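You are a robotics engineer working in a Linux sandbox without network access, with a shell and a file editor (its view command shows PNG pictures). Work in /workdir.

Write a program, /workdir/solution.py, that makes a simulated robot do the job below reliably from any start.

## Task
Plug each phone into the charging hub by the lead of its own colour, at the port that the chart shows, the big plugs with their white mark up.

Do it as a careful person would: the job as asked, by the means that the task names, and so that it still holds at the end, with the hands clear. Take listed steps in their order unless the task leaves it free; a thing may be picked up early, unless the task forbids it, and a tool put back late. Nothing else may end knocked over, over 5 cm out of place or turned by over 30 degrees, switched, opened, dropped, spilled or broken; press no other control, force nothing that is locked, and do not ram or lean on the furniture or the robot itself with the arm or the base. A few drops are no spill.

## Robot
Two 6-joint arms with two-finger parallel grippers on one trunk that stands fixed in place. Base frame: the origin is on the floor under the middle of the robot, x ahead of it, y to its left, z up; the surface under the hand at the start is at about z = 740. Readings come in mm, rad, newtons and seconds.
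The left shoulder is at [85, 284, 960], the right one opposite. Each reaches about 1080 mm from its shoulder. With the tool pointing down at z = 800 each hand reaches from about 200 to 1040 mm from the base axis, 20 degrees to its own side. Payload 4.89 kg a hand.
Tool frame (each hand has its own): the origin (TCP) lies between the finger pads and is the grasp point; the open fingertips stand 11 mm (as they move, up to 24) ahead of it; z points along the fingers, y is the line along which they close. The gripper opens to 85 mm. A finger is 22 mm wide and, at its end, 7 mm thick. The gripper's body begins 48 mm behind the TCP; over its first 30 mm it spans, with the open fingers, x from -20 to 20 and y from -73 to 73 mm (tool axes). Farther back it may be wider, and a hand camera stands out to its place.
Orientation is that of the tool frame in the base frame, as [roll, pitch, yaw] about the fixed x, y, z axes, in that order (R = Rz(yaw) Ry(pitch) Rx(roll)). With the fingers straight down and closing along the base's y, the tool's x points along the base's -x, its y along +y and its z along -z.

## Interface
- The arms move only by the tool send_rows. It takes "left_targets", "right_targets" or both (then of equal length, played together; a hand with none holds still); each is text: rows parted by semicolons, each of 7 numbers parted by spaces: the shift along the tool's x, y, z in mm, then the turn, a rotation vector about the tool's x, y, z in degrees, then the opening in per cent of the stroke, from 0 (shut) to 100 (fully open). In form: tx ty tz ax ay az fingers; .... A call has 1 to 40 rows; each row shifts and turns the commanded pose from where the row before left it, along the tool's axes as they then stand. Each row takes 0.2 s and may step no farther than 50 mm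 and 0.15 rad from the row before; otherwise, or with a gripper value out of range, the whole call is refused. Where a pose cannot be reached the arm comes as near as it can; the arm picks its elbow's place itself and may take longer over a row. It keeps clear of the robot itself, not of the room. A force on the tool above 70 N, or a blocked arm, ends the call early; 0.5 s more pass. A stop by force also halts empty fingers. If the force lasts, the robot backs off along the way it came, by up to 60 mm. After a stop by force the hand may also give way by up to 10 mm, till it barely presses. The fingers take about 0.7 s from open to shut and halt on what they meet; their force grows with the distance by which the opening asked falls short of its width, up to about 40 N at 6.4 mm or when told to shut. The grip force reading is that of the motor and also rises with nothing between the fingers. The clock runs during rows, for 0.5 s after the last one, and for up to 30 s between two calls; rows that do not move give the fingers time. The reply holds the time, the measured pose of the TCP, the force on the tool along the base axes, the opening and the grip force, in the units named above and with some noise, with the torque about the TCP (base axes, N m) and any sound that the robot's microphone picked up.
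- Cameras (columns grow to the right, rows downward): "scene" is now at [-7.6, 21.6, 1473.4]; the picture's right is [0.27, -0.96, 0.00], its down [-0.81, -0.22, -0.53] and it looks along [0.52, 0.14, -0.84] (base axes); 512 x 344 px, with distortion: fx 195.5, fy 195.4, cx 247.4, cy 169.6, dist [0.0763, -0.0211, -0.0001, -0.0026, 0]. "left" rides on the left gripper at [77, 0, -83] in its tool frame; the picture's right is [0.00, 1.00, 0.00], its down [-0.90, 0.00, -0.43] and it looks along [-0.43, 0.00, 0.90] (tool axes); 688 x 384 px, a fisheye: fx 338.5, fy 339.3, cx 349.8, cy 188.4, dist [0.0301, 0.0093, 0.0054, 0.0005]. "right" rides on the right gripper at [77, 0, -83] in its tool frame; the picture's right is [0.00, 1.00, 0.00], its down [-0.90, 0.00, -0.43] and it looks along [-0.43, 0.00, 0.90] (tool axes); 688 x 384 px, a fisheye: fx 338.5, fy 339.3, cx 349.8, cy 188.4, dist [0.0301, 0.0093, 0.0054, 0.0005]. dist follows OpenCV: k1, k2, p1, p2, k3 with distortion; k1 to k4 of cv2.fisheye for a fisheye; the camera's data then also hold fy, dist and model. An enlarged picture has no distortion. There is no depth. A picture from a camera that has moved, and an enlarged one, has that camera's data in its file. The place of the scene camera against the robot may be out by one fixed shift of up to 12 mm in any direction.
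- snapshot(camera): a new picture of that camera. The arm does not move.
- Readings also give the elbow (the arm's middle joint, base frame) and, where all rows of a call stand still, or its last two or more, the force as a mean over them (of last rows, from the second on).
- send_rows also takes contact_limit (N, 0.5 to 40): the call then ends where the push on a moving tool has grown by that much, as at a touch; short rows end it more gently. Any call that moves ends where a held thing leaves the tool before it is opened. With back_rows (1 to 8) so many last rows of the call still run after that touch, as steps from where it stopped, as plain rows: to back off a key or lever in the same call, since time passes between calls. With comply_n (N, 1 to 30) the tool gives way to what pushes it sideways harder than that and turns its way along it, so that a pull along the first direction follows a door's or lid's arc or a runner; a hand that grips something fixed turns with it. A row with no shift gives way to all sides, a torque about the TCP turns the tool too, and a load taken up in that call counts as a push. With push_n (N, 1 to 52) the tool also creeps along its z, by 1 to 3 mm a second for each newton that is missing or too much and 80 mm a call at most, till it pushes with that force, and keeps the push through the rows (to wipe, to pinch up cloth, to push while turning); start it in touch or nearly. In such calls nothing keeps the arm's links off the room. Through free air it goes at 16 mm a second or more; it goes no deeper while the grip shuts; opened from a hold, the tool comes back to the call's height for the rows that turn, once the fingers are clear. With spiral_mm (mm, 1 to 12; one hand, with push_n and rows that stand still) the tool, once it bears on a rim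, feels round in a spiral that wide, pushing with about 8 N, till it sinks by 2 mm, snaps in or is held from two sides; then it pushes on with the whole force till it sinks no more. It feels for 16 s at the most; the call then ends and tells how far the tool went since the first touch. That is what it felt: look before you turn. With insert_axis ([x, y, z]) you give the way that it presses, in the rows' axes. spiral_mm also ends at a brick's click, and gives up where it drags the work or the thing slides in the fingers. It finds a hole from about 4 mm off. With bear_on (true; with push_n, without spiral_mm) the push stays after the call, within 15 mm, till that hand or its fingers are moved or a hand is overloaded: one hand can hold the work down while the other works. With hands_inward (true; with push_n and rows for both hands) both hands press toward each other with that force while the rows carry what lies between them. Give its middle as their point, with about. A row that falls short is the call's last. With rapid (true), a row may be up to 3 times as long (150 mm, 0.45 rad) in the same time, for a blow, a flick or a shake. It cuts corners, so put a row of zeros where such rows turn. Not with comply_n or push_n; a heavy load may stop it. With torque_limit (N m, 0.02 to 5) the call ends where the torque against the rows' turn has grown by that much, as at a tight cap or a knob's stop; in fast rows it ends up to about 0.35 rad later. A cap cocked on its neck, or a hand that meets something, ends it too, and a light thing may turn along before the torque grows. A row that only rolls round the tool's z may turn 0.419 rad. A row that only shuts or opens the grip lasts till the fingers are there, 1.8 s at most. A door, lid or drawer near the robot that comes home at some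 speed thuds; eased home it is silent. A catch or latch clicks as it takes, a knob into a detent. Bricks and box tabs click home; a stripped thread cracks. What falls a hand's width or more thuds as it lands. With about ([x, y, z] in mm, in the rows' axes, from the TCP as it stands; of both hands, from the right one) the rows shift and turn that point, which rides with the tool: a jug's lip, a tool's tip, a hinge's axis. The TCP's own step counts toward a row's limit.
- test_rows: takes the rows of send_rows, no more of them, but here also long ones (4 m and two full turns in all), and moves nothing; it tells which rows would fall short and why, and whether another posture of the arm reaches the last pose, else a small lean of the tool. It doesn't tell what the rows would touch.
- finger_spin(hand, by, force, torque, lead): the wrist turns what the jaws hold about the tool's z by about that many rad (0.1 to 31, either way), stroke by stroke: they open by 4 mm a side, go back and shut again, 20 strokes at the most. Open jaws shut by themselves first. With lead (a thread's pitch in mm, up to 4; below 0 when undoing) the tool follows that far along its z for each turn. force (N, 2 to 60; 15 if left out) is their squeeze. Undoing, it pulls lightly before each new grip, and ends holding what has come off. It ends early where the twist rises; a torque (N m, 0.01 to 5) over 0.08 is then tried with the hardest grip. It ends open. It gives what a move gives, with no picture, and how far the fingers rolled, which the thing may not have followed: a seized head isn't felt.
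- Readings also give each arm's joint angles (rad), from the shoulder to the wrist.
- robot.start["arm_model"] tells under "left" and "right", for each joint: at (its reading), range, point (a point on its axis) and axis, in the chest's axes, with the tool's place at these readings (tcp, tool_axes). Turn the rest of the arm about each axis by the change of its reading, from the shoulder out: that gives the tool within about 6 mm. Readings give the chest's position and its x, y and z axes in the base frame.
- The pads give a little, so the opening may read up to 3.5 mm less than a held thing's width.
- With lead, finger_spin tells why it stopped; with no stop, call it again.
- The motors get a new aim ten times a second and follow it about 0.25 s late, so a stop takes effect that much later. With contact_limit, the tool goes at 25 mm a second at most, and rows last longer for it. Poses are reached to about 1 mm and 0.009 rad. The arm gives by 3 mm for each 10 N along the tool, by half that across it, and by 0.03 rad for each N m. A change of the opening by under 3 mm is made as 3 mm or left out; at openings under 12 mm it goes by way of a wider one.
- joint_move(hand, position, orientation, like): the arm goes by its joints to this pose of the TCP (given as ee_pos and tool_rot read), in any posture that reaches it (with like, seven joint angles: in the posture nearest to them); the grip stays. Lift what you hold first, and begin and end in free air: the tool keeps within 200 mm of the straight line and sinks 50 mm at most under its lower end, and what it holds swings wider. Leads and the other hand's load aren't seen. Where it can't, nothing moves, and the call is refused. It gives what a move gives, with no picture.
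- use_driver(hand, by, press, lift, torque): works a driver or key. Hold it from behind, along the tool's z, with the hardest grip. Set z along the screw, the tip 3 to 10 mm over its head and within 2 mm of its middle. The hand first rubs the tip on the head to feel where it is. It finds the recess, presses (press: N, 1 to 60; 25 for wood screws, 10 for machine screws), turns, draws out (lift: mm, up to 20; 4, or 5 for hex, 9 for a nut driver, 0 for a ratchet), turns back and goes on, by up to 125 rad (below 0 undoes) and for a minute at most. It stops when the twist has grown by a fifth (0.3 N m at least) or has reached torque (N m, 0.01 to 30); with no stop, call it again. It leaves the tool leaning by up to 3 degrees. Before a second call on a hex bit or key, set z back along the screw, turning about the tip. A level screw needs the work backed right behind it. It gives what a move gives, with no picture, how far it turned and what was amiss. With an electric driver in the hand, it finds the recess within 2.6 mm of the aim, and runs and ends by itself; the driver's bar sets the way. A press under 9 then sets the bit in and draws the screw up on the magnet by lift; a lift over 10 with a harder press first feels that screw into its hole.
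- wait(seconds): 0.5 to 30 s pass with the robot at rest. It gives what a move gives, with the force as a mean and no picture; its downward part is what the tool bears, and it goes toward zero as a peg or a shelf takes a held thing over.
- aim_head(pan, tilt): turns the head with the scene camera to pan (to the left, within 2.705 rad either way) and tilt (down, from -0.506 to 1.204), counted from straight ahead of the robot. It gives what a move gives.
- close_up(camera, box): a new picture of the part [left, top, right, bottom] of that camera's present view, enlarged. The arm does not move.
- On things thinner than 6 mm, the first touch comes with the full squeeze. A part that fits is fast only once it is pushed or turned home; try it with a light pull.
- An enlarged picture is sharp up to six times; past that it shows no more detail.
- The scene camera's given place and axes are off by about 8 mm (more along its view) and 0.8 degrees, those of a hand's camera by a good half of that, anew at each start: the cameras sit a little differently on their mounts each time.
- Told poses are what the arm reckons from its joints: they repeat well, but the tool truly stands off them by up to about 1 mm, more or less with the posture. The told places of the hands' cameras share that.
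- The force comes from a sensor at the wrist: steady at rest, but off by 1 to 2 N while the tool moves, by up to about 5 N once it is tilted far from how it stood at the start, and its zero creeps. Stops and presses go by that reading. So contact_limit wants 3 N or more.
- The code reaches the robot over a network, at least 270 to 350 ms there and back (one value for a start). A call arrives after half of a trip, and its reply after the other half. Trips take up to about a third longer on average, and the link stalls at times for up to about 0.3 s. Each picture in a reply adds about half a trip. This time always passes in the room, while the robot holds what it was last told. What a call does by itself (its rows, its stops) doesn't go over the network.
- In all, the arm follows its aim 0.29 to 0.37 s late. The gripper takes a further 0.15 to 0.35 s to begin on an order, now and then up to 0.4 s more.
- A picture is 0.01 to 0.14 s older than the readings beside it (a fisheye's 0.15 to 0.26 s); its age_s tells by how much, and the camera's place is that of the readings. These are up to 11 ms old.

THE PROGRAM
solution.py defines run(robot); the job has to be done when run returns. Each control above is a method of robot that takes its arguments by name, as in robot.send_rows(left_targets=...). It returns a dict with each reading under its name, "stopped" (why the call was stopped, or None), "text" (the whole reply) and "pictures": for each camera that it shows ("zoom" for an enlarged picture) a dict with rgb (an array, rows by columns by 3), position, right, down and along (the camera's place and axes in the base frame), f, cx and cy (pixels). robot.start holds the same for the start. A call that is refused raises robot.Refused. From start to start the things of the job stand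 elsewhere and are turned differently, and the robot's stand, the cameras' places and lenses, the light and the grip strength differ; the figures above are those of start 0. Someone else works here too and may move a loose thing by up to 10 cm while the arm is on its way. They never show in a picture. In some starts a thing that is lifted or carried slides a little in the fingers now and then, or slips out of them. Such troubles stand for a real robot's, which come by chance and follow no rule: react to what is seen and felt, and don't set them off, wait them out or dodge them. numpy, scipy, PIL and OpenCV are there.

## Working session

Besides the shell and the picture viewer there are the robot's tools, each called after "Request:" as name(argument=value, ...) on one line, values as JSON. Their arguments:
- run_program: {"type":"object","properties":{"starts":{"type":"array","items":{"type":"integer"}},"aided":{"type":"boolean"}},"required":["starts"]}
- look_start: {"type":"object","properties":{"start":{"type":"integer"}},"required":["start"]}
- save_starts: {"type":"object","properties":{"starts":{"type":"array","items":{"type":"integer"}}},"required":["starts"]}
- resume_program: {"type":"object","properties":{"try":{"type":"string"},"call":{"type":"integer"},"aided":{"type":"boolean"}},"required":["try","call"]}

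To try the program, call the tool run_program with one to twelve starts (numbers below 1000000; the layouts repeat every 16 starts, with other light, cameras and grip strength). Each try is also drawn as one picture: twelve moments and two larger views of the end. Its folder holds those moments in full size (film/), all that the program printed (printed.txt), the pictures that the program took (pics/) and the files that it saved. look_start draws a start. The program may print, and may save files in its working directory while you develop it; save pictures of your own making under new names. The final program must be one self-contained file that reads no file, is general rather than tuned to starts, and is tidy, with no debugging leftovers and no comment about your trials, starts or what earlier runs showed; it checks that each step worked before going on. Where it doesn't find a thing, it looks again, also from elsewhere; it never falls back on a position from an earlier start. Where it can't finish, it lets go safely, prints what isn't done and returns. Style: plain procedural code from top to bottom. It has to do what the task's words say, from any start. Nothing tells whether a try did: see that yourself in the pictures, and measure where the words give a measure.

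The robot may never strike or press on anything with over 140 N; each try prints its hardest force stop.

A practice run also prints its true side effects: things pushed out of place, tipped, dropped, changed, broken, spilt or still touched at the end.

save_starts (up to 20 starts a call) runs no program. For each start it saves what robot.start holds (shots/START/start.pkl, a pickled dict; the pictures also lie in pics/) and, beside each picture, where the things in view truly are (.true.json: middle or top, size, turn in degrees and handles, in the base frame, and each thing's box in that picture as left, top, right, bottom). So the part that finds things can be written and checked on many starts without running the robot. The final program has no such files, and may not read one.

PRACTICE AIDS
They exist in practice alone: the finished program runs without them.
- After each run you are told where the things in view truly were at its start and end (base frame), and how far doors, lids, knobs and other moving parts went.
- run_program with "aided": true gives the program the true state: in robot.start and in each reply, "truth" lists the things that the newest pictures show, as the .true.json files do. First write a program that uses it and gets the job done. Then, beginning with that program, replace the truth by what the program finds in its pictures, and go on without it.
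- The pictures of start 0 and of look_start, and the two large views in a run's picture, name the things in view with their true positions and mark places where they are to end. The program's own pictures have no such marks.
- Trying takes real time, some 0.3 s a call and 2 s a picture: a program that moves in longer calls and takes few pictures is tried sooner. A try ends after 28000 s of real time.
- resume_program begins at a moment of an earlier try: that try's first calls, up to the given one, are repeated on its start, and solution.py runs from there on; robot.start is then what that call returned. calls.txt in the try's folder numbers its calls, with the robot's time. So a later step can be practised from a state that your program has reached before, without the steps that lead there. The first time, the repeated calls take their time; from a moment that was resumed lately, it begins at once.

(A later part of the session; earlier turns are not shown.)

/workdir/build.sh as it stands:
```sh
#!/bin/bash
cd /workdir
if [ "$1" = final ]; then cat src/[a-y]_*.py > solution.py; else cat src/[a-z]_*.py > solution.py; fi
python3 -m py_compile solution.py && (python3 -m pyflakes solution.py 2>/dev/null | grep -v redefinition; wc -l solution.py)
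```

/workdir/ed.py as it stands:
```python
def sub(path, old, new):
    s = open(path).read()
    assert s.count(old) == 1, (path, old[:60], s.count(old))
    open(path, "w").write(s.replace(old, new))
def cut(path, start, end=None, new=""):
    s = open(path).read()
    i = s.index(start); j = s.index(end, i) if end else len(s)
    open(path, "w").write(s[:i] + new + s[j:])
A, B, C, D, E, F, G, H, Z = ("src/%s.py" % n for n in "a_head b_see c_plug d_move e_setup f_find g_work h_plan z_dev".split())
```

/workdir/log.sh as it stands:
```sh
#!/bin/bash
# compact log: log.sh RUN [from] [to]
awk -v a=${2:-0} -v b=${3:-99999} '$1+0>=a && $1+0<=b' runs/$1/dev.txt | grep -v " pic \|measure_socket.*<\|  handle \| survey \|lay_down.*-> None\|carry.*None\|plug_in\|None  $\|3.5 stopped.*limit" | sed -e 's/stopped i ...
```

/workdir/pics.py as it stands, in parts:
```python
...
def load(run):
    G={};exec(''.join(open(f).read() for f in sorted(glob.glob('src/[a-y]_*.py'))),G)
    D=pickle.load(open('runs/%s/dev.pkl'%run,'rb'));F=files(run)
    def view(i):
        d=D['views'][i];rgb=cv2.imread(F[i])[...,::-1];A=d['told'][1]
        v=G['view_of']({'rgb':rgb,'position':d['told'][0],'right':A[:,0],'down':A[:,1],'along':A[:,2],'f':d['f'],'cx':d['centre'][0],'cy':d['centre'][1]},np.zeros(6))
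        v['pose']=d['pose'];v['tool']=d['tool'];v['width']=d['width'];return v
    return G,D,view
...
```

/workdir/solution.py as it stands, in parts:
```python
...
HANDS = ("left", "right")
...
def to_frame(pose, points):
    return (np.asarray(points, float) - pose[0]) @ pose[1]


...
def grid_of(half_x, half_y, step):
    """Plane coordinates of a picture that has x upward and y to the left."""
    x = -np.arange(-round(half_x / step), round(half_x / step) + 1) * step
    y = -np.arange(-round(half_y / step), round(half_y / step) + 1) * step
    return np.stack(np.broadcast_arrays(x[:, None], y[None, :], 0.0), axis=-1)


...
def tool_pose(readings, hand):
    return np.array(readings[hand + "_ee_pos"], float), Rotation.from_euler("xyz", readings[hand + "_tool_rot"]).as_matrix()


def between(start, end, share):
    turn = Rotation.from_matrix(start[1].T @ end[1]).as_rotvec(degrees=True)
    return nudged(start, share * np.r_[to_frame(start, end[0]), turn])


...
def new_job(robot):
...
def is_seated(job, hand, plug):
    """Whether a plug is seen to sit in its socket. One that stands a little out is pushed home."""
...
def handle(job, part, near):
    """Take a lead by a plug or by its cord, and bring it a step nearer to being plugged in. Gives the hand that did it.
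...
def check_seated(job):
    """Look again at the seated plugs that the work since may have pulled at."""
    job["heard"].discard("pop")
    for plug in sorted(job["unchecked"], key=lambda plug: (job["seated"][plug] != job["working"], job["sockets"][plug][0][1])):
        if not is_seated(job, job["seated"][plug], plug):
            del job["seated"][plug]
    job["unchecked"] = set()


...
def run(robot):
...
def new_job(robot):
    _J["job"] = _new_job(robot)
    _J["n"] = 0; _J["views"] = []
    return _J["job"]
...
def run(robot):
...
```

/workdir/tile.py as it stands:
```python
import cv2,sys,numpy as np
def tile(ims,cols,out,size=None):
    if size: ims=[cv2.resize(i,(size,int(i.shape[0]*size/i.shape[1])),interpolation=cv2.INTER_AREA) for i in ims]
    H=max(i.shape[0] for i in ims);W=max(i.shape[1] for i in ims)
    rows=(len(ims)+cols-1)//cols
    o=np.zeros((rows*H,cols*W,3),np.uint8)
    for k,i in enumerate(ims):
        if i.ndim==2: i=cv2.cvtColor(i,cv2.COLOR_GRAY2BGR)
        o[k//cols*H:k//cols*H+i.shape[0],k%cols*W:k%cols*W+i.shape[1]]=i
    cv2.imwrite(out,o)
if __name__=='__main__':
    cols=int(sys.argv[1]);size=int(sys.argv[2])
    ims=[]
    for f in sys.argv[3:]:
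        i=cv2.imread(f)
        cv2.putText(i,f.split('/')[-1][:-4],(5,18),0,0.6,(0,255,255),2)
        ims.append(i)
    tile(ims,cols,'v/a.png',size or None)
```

```bash
cd /workdir && cat > x5.py <<'EOF'

# ================= experiment: check seated plugs of a resumed try
def resumed(robot, run):
    D = _pickle.load(open("/workdir/runs/%s/dev.pkl" % run, "rb"))
    robot.start["pictures"] = _pickle.load(open("/workdir/shots/%s/start.pkl" % run.split("start")[1], "rb"))["pictures"]
    job = new_job(robot)
    for k in ("row", "sockets", "mount", "measured", "camera"):
        job[k] = D[k]
    return job
def _run(robot):
    n = "68" if abs(robot.start["time"] - 990) < 60 else "90"
    job = resumed(robot, "022_start" + n)
    for plug in job["sockets"]:
        job["seated"][plug] = "right"
    for plug in ([("purple", "big")] if n == "68" else [("red", "big")]):
        print(plug, is_seated(job, "right", plug))
EOF
cat src/[a-z]_*.py x5.py > solution.py
```

```text
(no output)
```

Request:
resume_program(try="022_start68", call=429)

```text
start 68: the program ran to its end; ended at 1010 s after 13 calls; force stops 0; side effects: none; picture: runs/025_start68/film.png
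truly, at the start (base frame, mm): red lead middle [334.0, 161.0, 742.0]; big red plug middle [452.0, 141.0, 744.0], turned -122.0 degrees; small red plug middle [404.0, 64.0, 744.0], turned -122.0 degrees; yellow lead middle [379.0, -277.0, 742.0]; big yellow plug middle [498.0, -295.0, 744.0], turned -121.0 degrees; small yellow plug middle [451.0, -372.0, 744.0], turned -121.0 degrees; blue lead middle [315.0, 306.0, 742.0]; big blue plug middle [433.0, 288.0, 744.0], turned -120.0 degrees; small blue plug middle [387.0, 211.0, 744.0], turned -120.0 degrees; orange lead middle [282.0, -33.0, 744.0]; big orange plug middle [427.0, -1.0, 744.0], turned -94.0 degrees; small orange plug middle [336.0, -142.0, 745.0], turned -120.0 degrees; purple lead middle [284.0, -126.0, 742.0]; big purple plug middle [371.0, -40.0, 744.0], turned -70.0 degrees; small purple plug middle [403.0, -135.0, 744.0], turned -70.0 degrees
truly, at the end (base frame, mm): red lead middle [431.0, 144.0, 770.0]; big red plug middle [517.0, 36.0, 772.0], turned -91.0 degrees; small red plug middle [517.0, 240.0, 772.0], turned -89.0 degrees; yellow lead middle [437.0, 51.0, 759.0]; big yellow plug middle [517.0, -36.0, 772.0], turned -90.0 degrees; small yellow plug middle [517.0, 150.0, 772.0], turned -89.0 degrees; blue lead middle [419.0, -38.0, 757.0]; big blue plug middle [517.0, 72.0, 772.0], turned -89.0 degrees; small blue plug middle [517.0, -150.0, 772.0], turned -90.0 degrees; orange lead middle [422.0, -121.0, 754.0]; big orange plug middle [517.0, 0.0, 772.0], turned -89.0 degrees; small orange plug middle [517.0, -240.0, 772.0], turned -91.0 degrees; purple lead middle [426.0, -200.0, 756.0]; big purple plug middle [515.0, -73.0, 772.0], turned -87.0 degrees; small purple plug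 middle [517.0, -330.0, 772.0], turned -90.0 degrees; boxed phone middle [385.0, -667.0, 748.0], turned 0.0 degrees
('purple', 'big') True
time 1009.6 seated 10 tries {}
```

Request:
resume_program(try="022_start90", call=597)

```text
start 90: the program ran to its end; ended at 1356 s after 13 calls; force stops 0; side effects: none; picture: runs/026_start90/film.png
truly, at the start (base frame, mm): red lead middle [298.0, 113.0, 744.0]; big red plug middle [420.0, 100.0, 745.0], turned -119.0 degrees; small red plug middle [365.0, 12.0, 745.0], turned -121.0 degrees; yellow lead middle [260.0, -218.0, 742.0]; big yellow plug middle [380.0, -213.0, 744.0], turned -110.0 degrees; small yellow plug middle [349.0, -298.0, 744.0], turned -110.0 degrees; blue lead middle [351.0, 182.0, 743.0]; big blue plug middle [411.0, 285.0, 744.0], turned -52.0 degrees; small blue plug middle [466.0, 214.0, 744.0], turned -52.0 degrees; orange lead middle [353.0, 6.0, 742.0]; big orange plug middle [465.0, 47.0, 744.0], turned -92.0 degrees; small orange plug middle [462.0, -43.0, 744.0], turned -92.0 degrees; purple lead middle [282.0, -113.0, 742.0]; big purple plug middle [391.0, -63.0, 744.0], turned -87.0 degrees; small purple plug middle [395.0, -153.0, 744.0], turned -87.0 degrees
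truly, at the end (base frame, mm): red lead middle [434.0, 185.0, 761.0]; big red plug middle [516.0, 87.0, 772.0], turned -94.0 degrees; small red plug middle [517.0, 290.0, 772.0], turned -90.0 degrees; yellow lead middle [437.0, 98.0, 758.0]; big yellow plug middle [517.0, 14.0, 772.0], turned -91.0 degrees; small yellow plug middle [517.0, 200.0, 772.0], turned -89.0 degrees; blue lead middle [419.0, 13.0, 756.0]; big blue plug middle [517.0, 122.0, 772.0], turned -90.0 degrees; small blue plug middle [517.0, -100.0, 772.0], turned -90.0 degrees; orange lead middle [423.0, -69.0, 754.0]; big orange plug middle [517.0, 50.0, 772.0], turned -90.0 degrees; small orange plug middle [517.0, -190.0, 772.0], turned -91.0 degrees; purple lead middle [426.0, -150.0, 758.0]; big purple plug middle [517.0, -22.0, 772.0], turned -90.0 degrees; small purple plug middle [517.0, -280.0, 772.0], turned -91.0 degrees; boxed phone middle [385.0, -617.0, 748.0], turned 0.0 degrees
('red', 'big') True
time 1355.4 seated 10 tries {}
```

```bash
cd /workdir && for r in $(ls -d runs/* | tail -2); do echo $r; grep -v " pic \|survey" $r/dev.txt | cut -c1-210; done
```

```text
runs/025_start68
 993.6    see_in_socket (right (purple big)) -> (<[-14.7 -72.1  32.3] [3.3 0.1 0.2]> 1.38)
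 993.6 >> press_home (right (purple big) <[-14.7 -72.1  32.3] [3.3 0.1 0.2]>)
 993.6    choose_hold ((purple big)) -> {pose:<[-47.6 -74.3  32.3] [ 5.6 -0.   0. ]>, opening:14.00, depth:35.34, width:None, turn:0, back:33, ready:False, clutter:0.00, back_out:0.00}
 993.6    press_home (right (purple big)) -> None
 996.7    see_in_socket (right (purple big)) -> (<[-14.7 -72.1  32.4] [3.3 0.1 0.2]> 1.37)
 996.7 >> press_home (right (purple big) <[-14.7 -72.1  32.4] [3.3 0.1 0.2]>)
 996.7    choose_hold ((purple big)) -> {pose:<[-47.7 -74.3  32.4] [ 5.6 -0.   0. ]>, opening:14.00, depth:35.37, width:None, turn:0, back:33, ready:False, clutter:0.00, back_out:0.00}
 996.7    press_home (right (purple big)) -> None
 999.7    see_in_socket (right (purple big)) -> (<[-14.7 -72.1  32.4] [3.3 0.2 0.2]> 1.37)
 999.7    is_seated (right (purple big)) -> True
runs/026_start90
1339.7    see_in_socket (right (red big)) -> (<[-13.8  37.6  31.3] [-4.4  0.5 -0.1]> 0.92)
1339.7 >> press_home (right (red big) <[-13.8  37.6  31.3] [-4.4  0.5 -0.1]>)
1339.7    choose_hold ((red big)) -> {pose:<[-46.6  41.   31.3] [-8.1 -0.   0. ]>, opening:14.00, depth:34.28, width:None, turn:0, back:33, ready:False, clutter:0.00, back_out:0.00}
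1339.7    press_home (right (red big)) -> None
1342.6    see_in_socket (right (red big)) -> (<[-13.8  37.7  31.3] [-4.4  0.5 -0. ]> 0.92)
1342.6 >> press_home (right (red big) <[-13.8  37.7  31.3] [-4.4  0.5 -0. ]>)
1342.6    choose_hold ((red big)) -> {pose:<[-46.7  41.1  31.3] [-8.1 -0.   0. ]>, opening:14.00, depth:34.26, width:None, turn:0, back:33, ready:False, clutter:0.00, back_out:0.00}
1342.6    press_home (right (red big)) -> None
1345.5    see_in_socket (right (red big)) -> (<[-13.8  37.7  31.3] [-4.5  0.5 -0. ]> 0.92)
1345.5    is_seated (right (red big)) -> True
```

```bash
cd /workdir && python3 - <<'EOF'
from ed import *
sub(H,'''        if not is_seated(job, job["seated"][plug], plug):
            del job["seated"][plug]
''','''        hand = job["seated"].pop(plug)
        if is_seated(job, hand, plug):
            job["seated"][plug] = hand
''')
sub('x5.py','''        print(plug,''','''        del job["seated"][plug]
        print(plug,''')
EOF
cat src/[a-z]_*.py x5.py > solution.py
```

```text
(no output)
```

Request:
resume_program(try="022_start68", call=429)

```text
start 68: the program ran to its end; ended at 1030 s after 22 calls; force stops 0; side effects: none; picture: runs/027_start68/film.png
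truly, at the start (base frame, mm): red lead middle [334.0, 161.0, 742.0]; big red plug middle [452.0, 141.0, 744.0], turned -122.0 degrees; small red plug middle [404.0, 64.0, 744.0], turned -122.0 degrees; yellow lead middle [379.0, -277.0, 742.0]; big yellow plug middle [498.0, -295.0, 744.0], turned -121.0 degrees; small yellow plug middle [451.0, -372.0, 744.0], turned -121.0 degrees; blue lead middle [315.0, 306.0, 742.0]; big blue plug middle [433.0, 288.0, 744.0], turned -120.0 degrees; small blue plug middle [387.0, 211.0, 744.0], turned -120.0 degrees; orange lead middle [282.0, -33.0, 744.0]; big orange plug middle [427.0, -1.0, 744.0], turned -94.0 degrees; small orange plug middle [336.0, -142.0, 745.0], turned -120.0 degrees; purple lead middle [284.0, -126.0, 742.0]; big purple plug middle [371.0, -40.0, 744.0], turned -70.0 degrees; small purple plug middle [403.0, -135.0, 744.0], turned -70.0 degrees
truly, at the end (base frame, mm): red lead middle [431.0, 144.0, 770.0]; big red plug middle [517.0, 36.0, 772.0], turned -91.0 degrees; small red plug middle [517.0, 240.0, 772.0], turned -89.0 degrees; yellow lead middle [437.0, 51.0, 759.0]; big yellow plug middle [517.0, -36.0, 772.0], turned -90.0 degrees; small yellow plug middle [517.0, 150.0, 772.0], turned -89.0 degrees; blue lead middle [419.0, -37.0, 757.0]; big blue plug middle [517.0, 72.0, 772.0], turned -89.0 degrees; small blue plug middle [517.0, -150.0, 772.0], turned -90.0 degrees; orange lead middle [422.0, -121.0, 754.0]; big orange plug middle [517.0, 0.0, 772.0], turned -89.0 degrees; small orange plug middle [517.0, -240.0, 772.0], turned -91.0 degrees; purple lead middle [427.0, -199.0, 757.0]; big purple plug middle [517.0, -72.0, 772.0], turned -90.0 degrees; small purple plug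 middle [517.0, -330.0, 772.0], turned -90.0 degrees; boxed phone middle [385.0, -667.0, 748.0], turned 0.0 degrees
('purple', 'big') True
time 1029.3 seated 9 tries {}
```

Request:
resume_program(try="022_start90", call=597)

```text
start 90: the program ran to its end; ended at 1375 s after 22 calls; force stops 0; side effects: none; picture: runs/028_start90/film.png
truly, at the start (base frame, mm): red lead middle [298.0, 113.0, 744.0]; big red plug middle [420.0, 100.0, 745.0], turned -119.0 degrees; small red plug middle [365.0, 12.0, 745.0], turned -121.0 degrees; yellow lead middle [260.0, -218.0, 742.0]; big yellow plug middle [380.0, -213.0, 744.0], turned -110.0 degrees; small yellow plug middle [349.0, -298.0, 744.0], turned -110.0 degrees; blue lead middle [351.0, 182.0, 743.0]; big blue plug middle [411.0, 285.0, 744.0], turned -52.0 degrees; small blue plug middle [466.0, 214.0, 744.0], turned -52.0 degrees; orange lead middle [353.0, 6.0, 742.0]; big orange plug middle [465.0, 47.0, 744.0], turned -92.0 degrees; small orange plug middle [462.0, -43.0, 744.0], turned -92.0 degrees; purple lead middle [282.0, -113.0, 742.0]; big purple plug middle [391.0, -63.0, 744.0], turned -87.0 degrees; small purple plug middle [395.0, -153.0, 744.0], turned -87.0 degrees
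truly, at the end (base frame, mm): red lead middle [435.0, 183.0, 761.0]; big red plug middle [517.0, 86.0, 773.0], turned -90.0 degrees; small red plug middle [517.0, 290.0, 772.0], turned -90.0 degrees; yellow lead middle [437.0, 98.0, 759.0]; big yellow plug middle [517.0, 14.0, 772.0], turned -91.0 degrees; small yellow plug middle [517.0, 200.0, 772.0], turned -89.0 degrees; blue lead middle [419.0, 13.0, 757.0]; big blue plug middle [517.0, 122.0, 772.0], turned -90.0 degrees; small blue plug middle [517.0, -100.0, 772.0], turned -90.0 degrees; orange lead middle [423.0, -69.0, 754.0]; big orange plug middle [517.0, 50.0, 772.0], turned -90.0 degrees; small orange plug middle [517.0, -190.0, 772.0], turned -91.0 degrees; purple lead middle [426.0, -150.0, 758.0]; big purple plug middle [517.0, -22.0, 772.0], turned -90.0 degrees; small purple plug middle [517.0, -280.0, 772.0], turned -91.0 degrees; boxed phone middle [385.0, -617.0, 748.0], turned 0.0 degrees
('red', 'big') True
time 1374.9 seated 9 tries {}
```

```bash
cd /workdir && for r in $(ls -d runs/* | tail -2); do echo $r; grep -v " pic \|survey" $r/dev.txt | cut -c1-210; done
```

```text
runs/027_start68
 993.6    see_in_socket (right (purple big)) -> (<[-14.7 -72.1  32.3] [3.3 0.1 0.2]> 1.38)
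 993.6 >> press_home (right (purple big) <[-14.7 -72.1  32.3] [3.3 0.1 0.2]>)
 993.6    choose_hold ((purple big)) -> {pose:<[-16.7 -72.2  32.3] [ 3.3  0.1 -0. ]>, opening:24.01, depth:7.07, width:17.00, turn:0, back:2.00, ready:True, clutter:0.00, back_out:0.00}
 993.6    can_reach (right) -> True
1006.3        mv r [-16.4 -71.6  49.5] err  F [-0.2  1.1  0.2] w 17.2 None  
1006.3    grip (right (purple big)) -> <[-1.6 -0.  17. ] [ 0. -0.  0.]>
1009.9        mv r [-14.2 -70.3  49.5] err [-11.8   0.4  -0. ] F [-0.6  0.1 -0.1] w 17.2 32 stopped in row 14 (right hand): limit 
1016.6    press_home (right (purple big)) -> None
1018.6    see_in_socket (right (purple big)) -> (<[-13.2 -71.3  32.7] [ 0.8 -0.5 -0.1]> 0.01)
1018.6    is_seated (right (purple big)) -> True
runs/028_start90
1339.7    see_in_socket (right (red big)) -> (<[-13.8  37.6  31.3] [-4.4  0.5 -0.1]> 0.92)
1339.7 >> press_home (right (red big) <[-13.8  37.6  31.3] [-4.4  0.5 -0.1]>)
1339.7    choose_hold ((red big)) -> {pose:<[-15.8  37.8  31.3] [-4.4  0.5  0. ]>, opening:24.01, depth:7.06, width:17.00, turn:0, back:2.00, ready:True, clutter:0.00, back_out:0.00}
1339.7    can_reach (right) -> True
1352.2        mv r [-16.1  37.1  48.6] err  F [ 0.  -1.5  0. ] w 17.2 None  
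1352.2    grip (right (red big)) -> <[-2.1  0.  17. ] [ 0. -0.  0.]>
1355.9        mv r [-14.2  36.   49.4] err [-12.3   0.1   0.6] F [-2.1 -1.4  0. ] w 17.2 32 stopped in row 15 (right hand): limit 
1362.4    press_home (right (red big)) -> None
1364.3    see_in_socket (right (red big)) -> (<[-13.2  36.6  31.9] [-0.1 -0.6 -0.5]> 0.00)
1364.3    is_seated (right (red big)) -> True
```

```bash
cd /workdir && ./build.sh; for n in 85 80 54 41 30 43 39 35 34 44; do python3 steps.py 022_start$n | grep -v "h(b2 rdy) \(far\[[-0-9 ]*\] \)\?pushT IN$"; done
```

```text
1558 solution.py
== 022_start85
76 m0 pur.b [-155 -52 -10] R:b z5 -8 0 0 h(b25) far[-122 -193 20] lay[-122 -193 20]
== 022_start80
347 m3 ora.s [-233 -130 -20] R:s z7 -21 -5 32 h(b-12) lay[-248 -220 -81]
410 m4 ora.s [-248 -217 -60] R:s z8 -68 -13 6 h(b-2) lay[-228 -130 -105]
464 m5 ora.s [-198 -148 -60] R:s z10 -62 -28 1 NOHOLD
480 m6 ora.b [-13 0 0] L:b z30 1 0 -1 h(b2 rdy) POP far[-252 -183 -105] pushT IN
1038 m15 red.s [-181 29 60] L:s z6 58 0 -45 h(b2 t-90) far[-202 140 45] lay[-118 9 30]
1224 m17 red.s [-172 -175 -30] L:s z3 -32 2 2 h(b2 rdy bo12) pushT IN
== 022_start54
521 m5 yel.s [-212 -277 -90] R:s z5 -85 -1 2 h(b2 rdy) pushF pushT IN
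== 022_start41
739 m7 ora.s [-210 -217 -90] R:s z5 -87 0 -1 h(b2 rdy) pushF pushT IN
== 022_start30
77 m0 ora.b [-46 9 -30] R:b z5 -26 0 0 h(b2 rdy) far[-41 -273 -55] pushF pushT IN
== 022_start43
358 m3 yel.s [-89 -312 -60] R:s z4 -63 0 0 h(b2 rdy) pushF pushT IN
787 m9 pur.b [-114 -181 -20] R:b z5 -30 0 1 h(b65 c0 bo50) far[-136 262 5] lay[-136 262 5] THUD
883 m10 pur.b [-235 71 150] R:b z7 152 -7 -1 h(b8 rdy bo21) far[-210 -291 -90] pushT IN
== 022_start39
76 m0 blu.b [-82 224 20] L:b z3 24 0 0 h(b2 rdy) far[-113 -165 -55] pushF pushT IN
800 m11 ora.s [-110 -76 -20] R:s z4 -19 -1 2 h(b25 bo41) far[-202 -124 45] lay[-118 -255 30]
== 022_start35
== 022_start34
783 m8 yel.b [-52 -258 -20] R:b z5 -22 0 0 h(b4 rdy) far[-210 -255 -90] pushT IN
== 022_start44
620 m7 ora.b [-68 -17 0] R:b z5 0 0 0 h(b45 bo50) far[-148 250 5] lay[-148 250 5]
```

```bash
cd /workdir && python3 steps.py 022_start80,022_start43 && python3 tile.py 4 480 runs/022_start80/map_0[0-7].png runs/022_start80/map_1[4-7].png runs/022_start43/map_0[89].png runs/022_start43/map_1[01].png
```

```text
== 022_start80
77 m0 pur.b [-187 -40 20] R:b z5 21 0 0 h(b2 rdy) far[-145 -334 -75] pushT IN
176 m1 pur.s [-145 -343 -70] R:s z4 -73 0 1 h(b2 rdy) pushT IN
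241 m2 ora.b [-45 62 -40] L:b z4 -36 0 1 h(b2 rdy) far[-252 -183 -105] pushT IN
347 m3 ora.s [-233 -130 -20] R:s z7 -21 -5 32 h(b-12) lay[-248 -220 -81]
410 m4 ora.s [-248 -217 -60] R:s z8 -68 -13 6 h(b-2) lay[-228 -130 -105]
464 m5 ora.s [-198 -148 -60] R:s z10 -62 -28 1 NOHOLD
480 m6 ora.b [-13 0 0] L:b z30 1 0 -1 h(b2 rdy) POP far[-252 -183 -105] pushT IN
595 m7 ora.s [-245 -144 -110] R:s z7 -108 -14 1 h(b2 rdy) pushT IN
667 m8 yel.b [-22 -197 -20] R:b z5 -15 0 0 h(b2 rdy) far[-210 -255 -90] pushT IN
767 m9 yel.s [-208 -256 -90] R:s z4 -89 0 1 h(b2 rdy) pushT IN
846 m10 blu.b [-136 308 30] L:b z3 29 0 0 h(b2 rdy) far[-210 -147 -90] pushT IN
952 m11 blu.s [-212 -147 -90] R:s z5 -85 -4 0 h(b2 rdy) pushT IN
1038 m15 red.s [-181 29 60] L:s z6 58 0 -45 h(b2 t-90) far[-202 140 45] lay[-118 9 30]
1126 m16 red.b [-206 131 30] L:b z3 34 0 0 h(b2 rdy) far[-210 -183 -90] pushT IN
1224 m17 red.s [-172 -175 -30] L:s z3 -32 2 2 h(b2 rdy bo12) pushT IN
== 022_start43
74 m0 red.b [-131 51 -10] R:b z5 -14 0 0 h(b2 rdy) far[-113 -225 -55] pushT IN
177 m1 red.s [-113 -227 -60] R:s z4 -59 -2 0 h(b2 rdy) pushT IN
261 m2 yel.b [-49 -268 10] R:b z5 7 0 0 h(b2 rdy) far[-89 -309 -55] pushT IN
358 m3 yel.s [-89 -312 -60] R:s z4 -63 0 0 h(b2 rdy) pushF pushT IN
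449 m4 ora.b [-47 -97 -10] R:b z5 -6 0 0 h(b2 rdy) far[-89 -297 -55] pushT IN
550 m5 ora.s [-90 -289 -70] R:s z4 -65 0 -2 h(b2 rdy) pushT IN
614 m6 blu.b [-138 296 20] L:b z3 20 0 0 h(b2 rdy) far[-65 -165 -55] pushT IN
716 m7 blu.s [-69 -166 -40] R:s z4 -44 -1 1 h(b2 rdy) pushT IN
787 m9 pur.b [-114 -181 -20] R:b z5 -30 0 1 h(b65 c0 bo50) far[-136 262 5] lay[-136 262 5] THUD
883 m10 pur.b [-235 71 150] R:b z7 152 -7 -1 h(b8 rdy bo21) far[-210 -291 -90] pushT IN
979 m11 pur.s [-188 -277 -80] R:s z3 -80 0 0 h(b2 rdy) pushT IN
```

View /workdir/v/a.png

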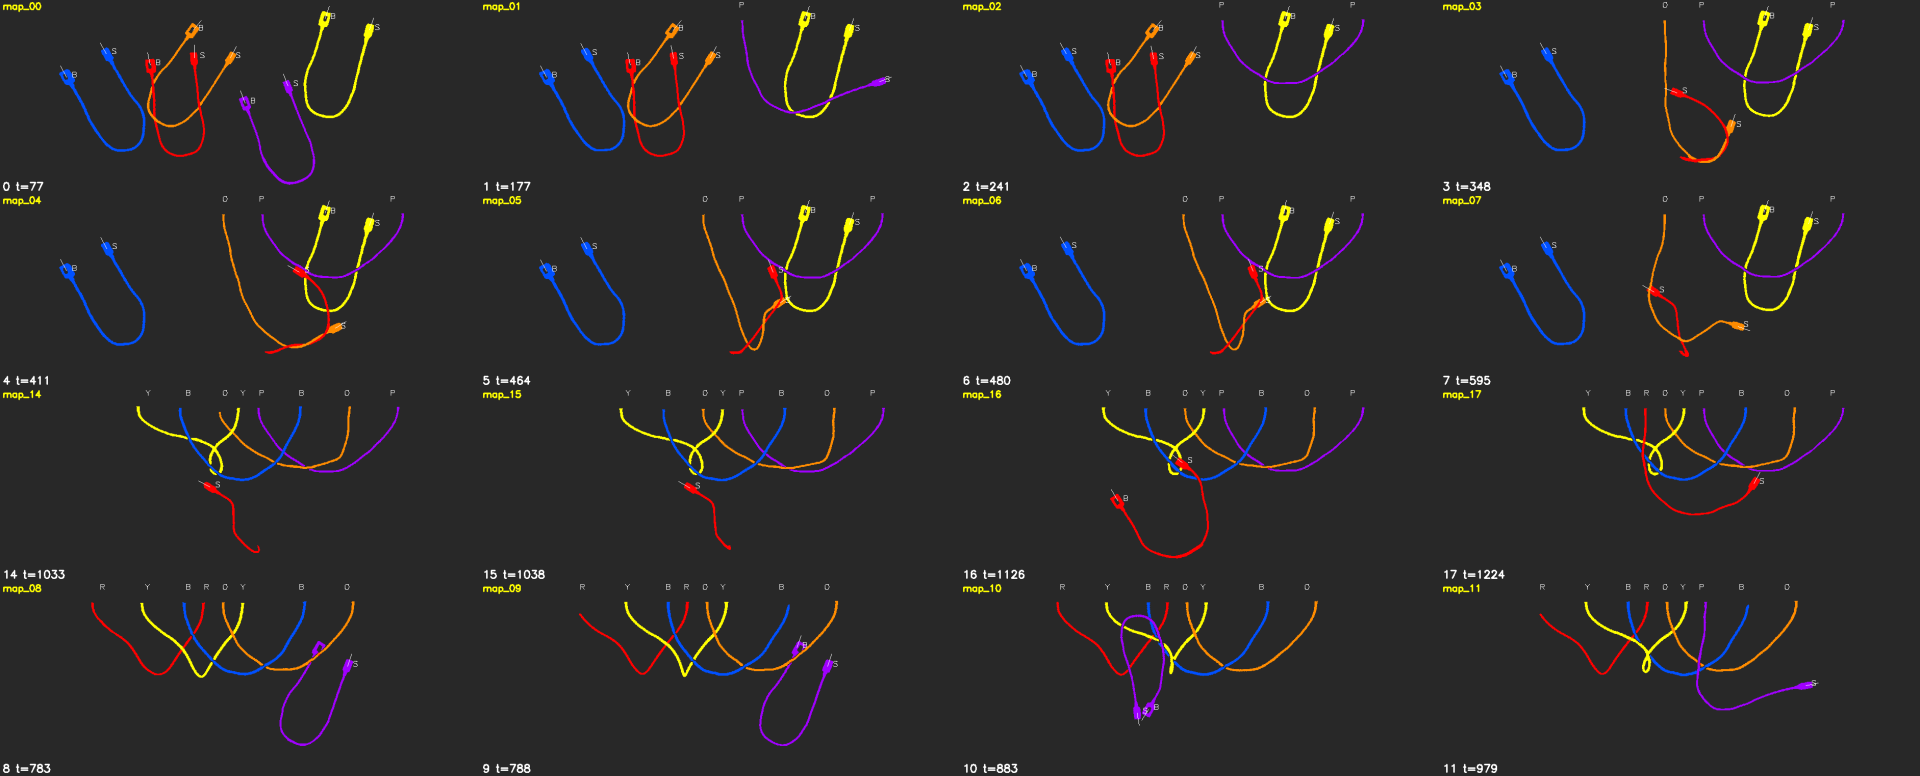

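```bash
cd /workdir && ./log.sh 022_start80 241 345 170; awk '$2>268 && $2<300' runs/022_start80/calls.txt | cut -c1-100; ./log.sh 022_start43 787 883 190
```

```text
 241.1 >> handle ((orange big) <[-45 62 4.5] [-40 -0 0]>)
 241.1 can_reach (left) -> True
 264.2 inspect (left orange) -> (big <[-45.1 62.8 3.6] [-36 -0.2 0.6]> )
 264.2 hold -> {pose:<[-46.8 63.9 3.6] [-36 -0.2 0]>, op:24.05, width:17.00, turn:0, back:2.00, ready:True, clutter:0.00, back_out:0.00}
 264.2 can_reach (left) -> True
 279.6 grip L -> <[-1.6 0 21.3] [0 -0 0]>
 280.8 expect far <[-251.6 -183.2 4] [-105 -0 0]>
 300.7 hang (left) -> True
 312.6 pay_out (left) -> True
 324.6 held_pose L -> <[-1.5 0 21.2] [0 0.2 0]>
 331.6 mv l [-18.8 -0.2 52.4] err [-12.8 -0.2 0.3] F [-1.3 0 -0.6] w 16.7 14 r11: limit 
 335.3 mv l [-13.8 -0.5 52.6] err [-12 -0.5 0.5] F [-3.7 -0.4 0] w 16.7 26 r14: limit ['heard: snap']
 335.3 push_home L -> True
 344.2 is_seated L -> True
128 270.1 s send_rows
129 270.4 s close_up
130 272.9 s send_rows
131 275.1 s send_rows
132 276.5 s send_rows
133 279.6 s send_rows
134 280.8 s send_rows
 787.8 >> handle ((purple big) <[-114 -181 4.5] [-20.1 -0 0]>)
 787.8 can_reach (left) -> False
 787.8 can_reach (right) -> True
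 807.5 inspect (right purple) -> (big <[-114.5 -184.2 4.9] [-29.8 -0.2 0.7]> )
 807.5 hold -> {pose:<[-170.9 -151.7 4.9] [-31.4 -0 0]>, op:14.00, width:None, turn:0, back:65, ready:False, clutter:0.25, back_out:50}
 807.5 can_reach (right) -> True
 822.5 grip R -> <[-65.1 1.8 19.4] [1.5 -0.6 0.7]>
 826.1 expect far <[-135.8 261.8 4] [4.9 -0 0]> end <[-135.8 261.8 4] [4.9 -0 0]>
 845.7 hang (right) -> True
 859.5 pay_out (right) -> True
 859.5 >> lay_down (right <[-65.1 1.8 19.4] [1.5 -0.6 0.7]> <[-135.8 261.8 4] [4.9 -0 0]>)
 874.0 heard ['heard: thud']
 883.0 >> handle ((purple big) <[-235 71 4.5] [149.9 -0 0]>)
 883.0 can_reach (left) -> False
 883.0 can_reach (right) -> True
```

```bash
cd /workdir && cat > x6.py <<'EOF'

# ================= experiment: film one step of a resumed try
import glob as _glob
def resumed(robot, run, n):
    D = _pickle.load(open("/workdir/runs/%s/dev.pkl" % run, "rb"))
    S = _pickle.load(open("/workdir/runs/%s/state_%02d.pkl" % (run, n), "rb"))
    robot.start["pictures"] = _pickle.load(open("/workdir/shots/%s/start.pkl" % run.split("start")[1], "rb"))["pictures"]
    job = new_job(robot)
    for k in ("row", "sockets", "mount", "measured", "camera"):
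        job[k] = D[k]
    for k in ("loose", "seated", "tries", "faults"):
        job[k] = S[k]
    job["map"] = S["map"][0], grid_of(190, 470, 1.0), *S["map"][2:]
    job["working"] = max(HANDS, key=lambda h: -abs(tool_pose(robot.start, h)[0][1]))
    return job
_F = {"on": False, "n": 0}
def film(job, hand):
    r = job["robot"].close_up(camera="scene", box=[96, 40, 416, 300])["pictures"]["zoom"]["rgb"]
    h = job["robot"].snapshot(camera=hand)["pictures"][hand]["rgb"]
    im = np.vstack([cv2.resize(r, (688, 558)), h])[..., ::-1].copy()
    R = job["readings"]
    cv2.putText(im, "%d %s w%.1f" % (_F["n"], to_frame(job["row"], tool_pose(R, hand)[0]).round(), R[hand + "_width"]), (5, 30), 0, 1, (0, 255, 255), 2)
    cv2.imwrite("film_%02d.png" % _F["n"], im); _F["n"] += 1
_move2 = move
def move(job, hand, goals, opening=None, step=40.0, rest=2, **k):
    if not _F["on"] or len(goals) > 4 or not goals:
        r = _move2(job, hand, goals, opening, step=step, rest=rest, **k)
        if _F["on"] and goals: film(job, hand)
        return r
    for goal in goals:
        start = job["aim"][hand]
        n = int(np.linalg.norm(goal[0] - start[0]) / 110) + 1
        for i in range(n):
            r = _move2(job, hand, [between(start, goal, (i + 1) / n)], opening, step=step, rest=0, **k)
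            if np.linalg.norm(goal[0] - start[0]) > 15: film(job, hand)
            if r: return r
    return _move2(job, hand, [], rest=rest) if rest else None
_hang2 = hang
def hang(job, hand):
    _F["on"] = True
    return _hang2(job, hand)
_held_pose2, _let_go2 = held_pose, let_go
def held_pose(*a):
    _F["on"] = False
    return _held_pose2(*a)
def let_go(*a):
    _F["on"] = False
    return _let_go2(*a)
def _run(robot):
    run, n, part = {241: ("022_start80", 2, ("orange", "big")), 787: ("022_start43", 9, ("purple", "big"))}[int(robot.start["time"])]
    job = resumed(robot, run, n)
    robot.aim_head(pan=0.1, tilt=1.1)
    handle(job, part, job["loose"][part])
EOF
cat src/[a-z]_*.py x6.py > solution.py; grep -n " 241\.[0-9] s" runs/022_start80/calls.txt | cut -c1-80;  grep -n " 78[678]\.[0-9] s" runs/022_start43/calls.txt | cut -c1-80
```

```text
111:111 241.1 s send_rows
112:112 241.4 s close_up
344:344 787.8 s send_rows
345:345 788.1 s close_up
346:346 788.7 s close_up
```

Request:
resume_program(try="022_start80", call=111)

```text
start 80: the program ran to its end; ended at 380 s after 76 calls; force stops 0; side effects: none; picture: runs/029_start80/film.png
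truly, at the start (base frame, mm): red lead middle [412.0, 190.0, 744.0]; big red plug middle [515.0, 245.0, 745.0], turned -83.0 degrees; small red plug middle [528.0, 160.0, 745.0], turned -84.0 degrees; yellow lead middle [488.0, -110.0, 742.0]; big yellow plug middle [607.0, -95.0, 744.0], turned -105.0 degrees; small yellow plug middle [583.0, -182.0, 744.0], turned -105.0 degrees; blue lead middle [418.0, 316.0, 742.0]; big blue plug middle [494.0, 409.0, 744.0], turned -61.0 degrees; small blue plug middle [537.0, 330.0, 744.0], turned -61.0 degrees; orange lead middle [467.0, 189.0, 743.0]; big orange plug middle [584.0, 163.0, 744.0], turned -126.0 degrees; small orange plug middle [530.0, 89.0, 744.0], turned -123.0 degrees; purple lead middle [355.0, -21.0, 742.0]; big purple plug middle [442.0, 60.0, 744.0], turned -69.0 degrees; small purple plug middle [474.0, -24.0, 744.0], turned -69.0 degrees
truly, at the end (base frame, mm): red lead middle [377.0, 19.0, 759.0]; big red plug middle [347.0, -68.0, 745.0], turned 17.0 degrees; small red plug middle [453.0, 88.0, 744.0], turned -11.0 degrees; yellow lead middle [488.0, -110.0, 742.0]; big yellow plug middle [607.0, -95.0, 744.0], turned -105.0 degrees; small yellow plug middle [583.0, -182.0, 744.0], turned -105.0 degrees; blue lead middle [418.0, 316.0, 742.0]; big blue plug middle [494.0, 409.0, 744.0], turned -61.0 degrees; small blue plug middle [537.0, 330.0, 744.0], turned -61.0 degrees; orange lead middle [443.0, 78.0, 765.0]; big orange plug middle [617.0, 100.0, 772.0], turned -90.0 degrees; small orange plug middle [405.0, -33.0, 755.0], turned -147.0 degrees; purple lead middle [526.0, -101.0, 756.0]; big purple plug middle [617.0, 28.0, 772.0], turned -90.0 degrees; small purple plug middle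 [617.0, -230.0, 772.0], turned -90.0 degrees; boxed phone middle [485.0, -567.0, 748.0], turned 0.0 degrees
time 379.4 seated 3 tries {}
```

Request:
resume_program(try="022_start43", call=344)

```text
start 43: the program ran to its end; ended at 911 s after 79 calls; force stops 0; side effects: none; picture: runs/030_start43/film.png
truly, at the start (base frame, mm): red lead middle [279.0, 133.0, 742.0]; big red plug middle [398.0, 150.0, 744.0], turned -104.0 degrees; small red plug middle [376.0, 63.0, 744.0], turned -104.0 degrees; yellow lead middle [376.0, -228.0, 742.0]; big yellow plug middle [480.0, -169.0, 744.0], turned -83.0 degrees; small yellow plug middle [491.0, -258.0, 744.0], turned -83.0 degrees; blue lead middle [304.0, 315.0, 742.0]; big blue plug middle [392.0, 395.0, 744.0], turned -70.0 degrees; small blue plug middle [423.0, 311.0, 744.0], turned -70.0 degrees; orange lead middle [367.0, -28.0, 742.0]; big orange plug middle [482.0, 4.0, 744.0], turned -96.0 degrees; small orange plug middle [472.0, -85.0, 744.0], turned -96.0 degrees; purple lead middle [292.0, -61.0, 743.0]; big purple plug middle [411.0, -57.0, 744.0], turned -110.0 degrees; small purple plug middle [380.0, -141.0, 744.0], turned -110.0 degrees
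truly, at the end (base frame, mm): red lead middle [425.0, 231.0, 769.0]; big red plug middle [517.0, 136.0, 772.0], turned -90.0 degrees; small red plug middle [517.0, 340.0, 772.0], turned -89.0 degrees; yellow lead middle [424.0, 149.0, 769.0]; big yellow plug middle [517.0, 64.0, 772.0], turned -91.0 degrees; small yellow plug middle [517.0, 250.0, 772.0], turned -89.0 degrees; blue lead middle [419.0, 63.0, 756.0]; big blue plug middle [517.0, 172.0, 772.0], turned -90.0 degrees; small blue plug middle [517.0, -50.0, 773.0], turned -90.0 degrees; orange lead middle [422.0, -18.0, 756.0]; big orange plug middle [517.0, 100.0, 772.0], turned -89.0 degrees; small orange plug middle [517.0, -140.0, 772.0], turned -91.0 degrees; purple lead middle [314.0, 119.0, 745.0]; big purple plug middle [246.0, 211.0, 746.0], turned -2.0 degrees; small purple plug middle [273.0, 204.0, 744.0], turned 55.0 degrees; boxed phone middle [385.0, -567.0, 748.0], turned 0.0 degrees
time 910.5 seated 8 tries {}
```

```bash
cd /workdir && ls -d runs/* | tail -2; r=$(ls -d runs/* | tail -2 | head -1); python3 tile.py 6 330 $r/film_*.png $r/map_00.png; cp v/a.png v/b.png; r=$(ls -d runs/* | tail -1); python3 tile.py 6 330 $r/film_*.png $r/map_00.png
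```

```text
runs/029_start80
runs/030_start43
```

View /workdir/v/b.png

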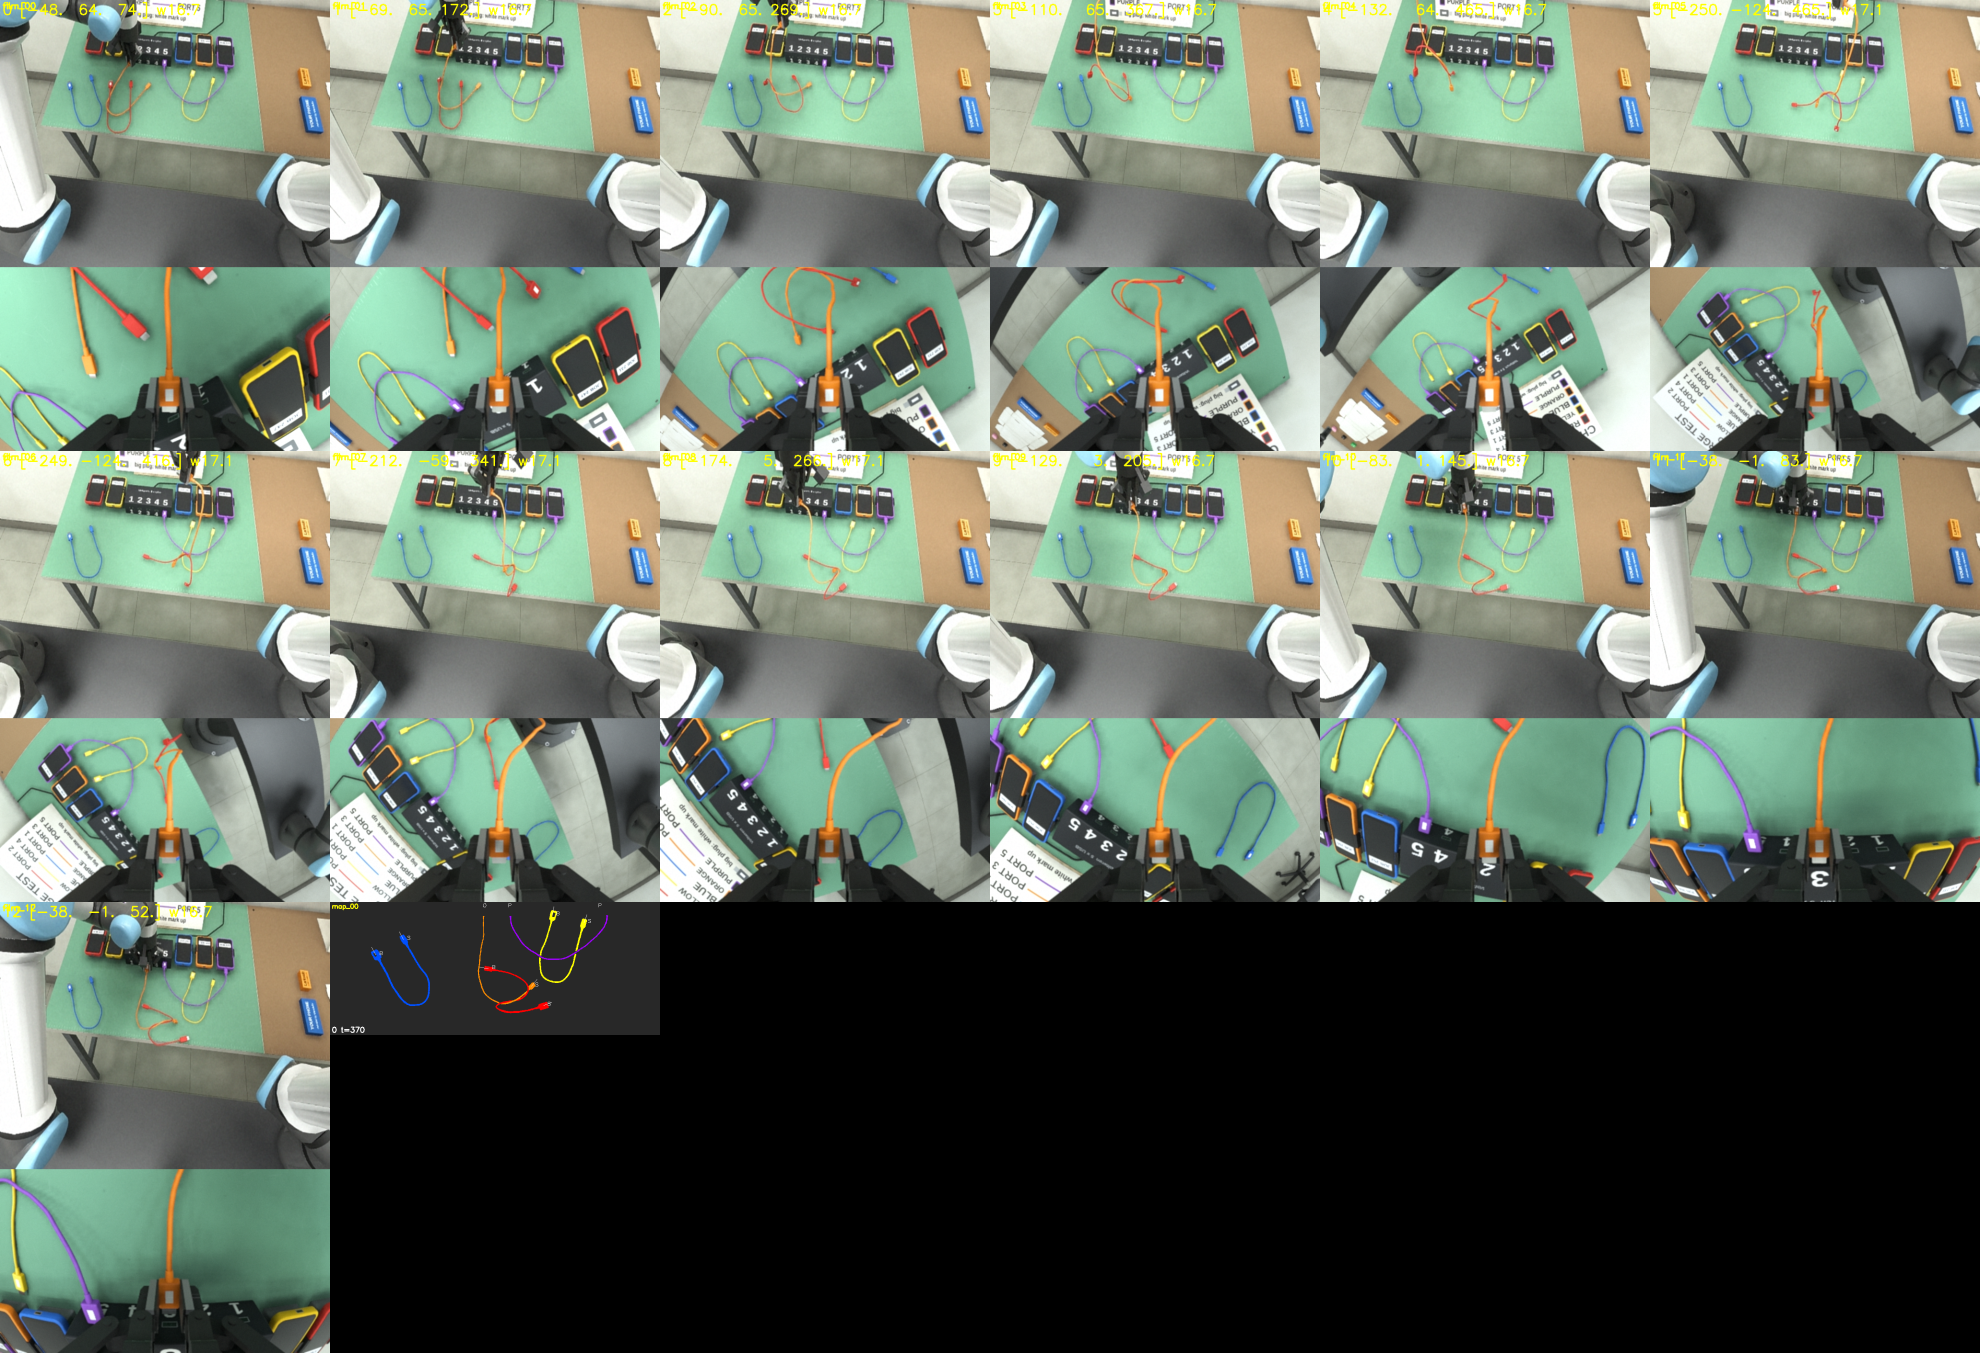

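```bash
cd /workdir && python3 - <<'EOF'
import cv2,numpy as np
from tile import tile
ims=[]
for i in (2,3,4,5):
    a=cv2.imread('runs/029_start80/film_%02d.png'%i)
    ims.append(cv2.resize(a[0:300,130:470],None,fx=1.4,fy=1.4,interpolation=cv2.INTER_CUBIC))
for i in (2,3,4,5):
    a=cv2.imread('runs/029_start80/film_%02d.png'%i)
    ims.append(cv2.resize(a[558:558+200,230:457],None,fx=2.1,fy=2.1,interpolation=cv2.INTER_CUBIC))
tile(ims,4,'v/b.png',476)
EOF
```

```text
(no output)
```

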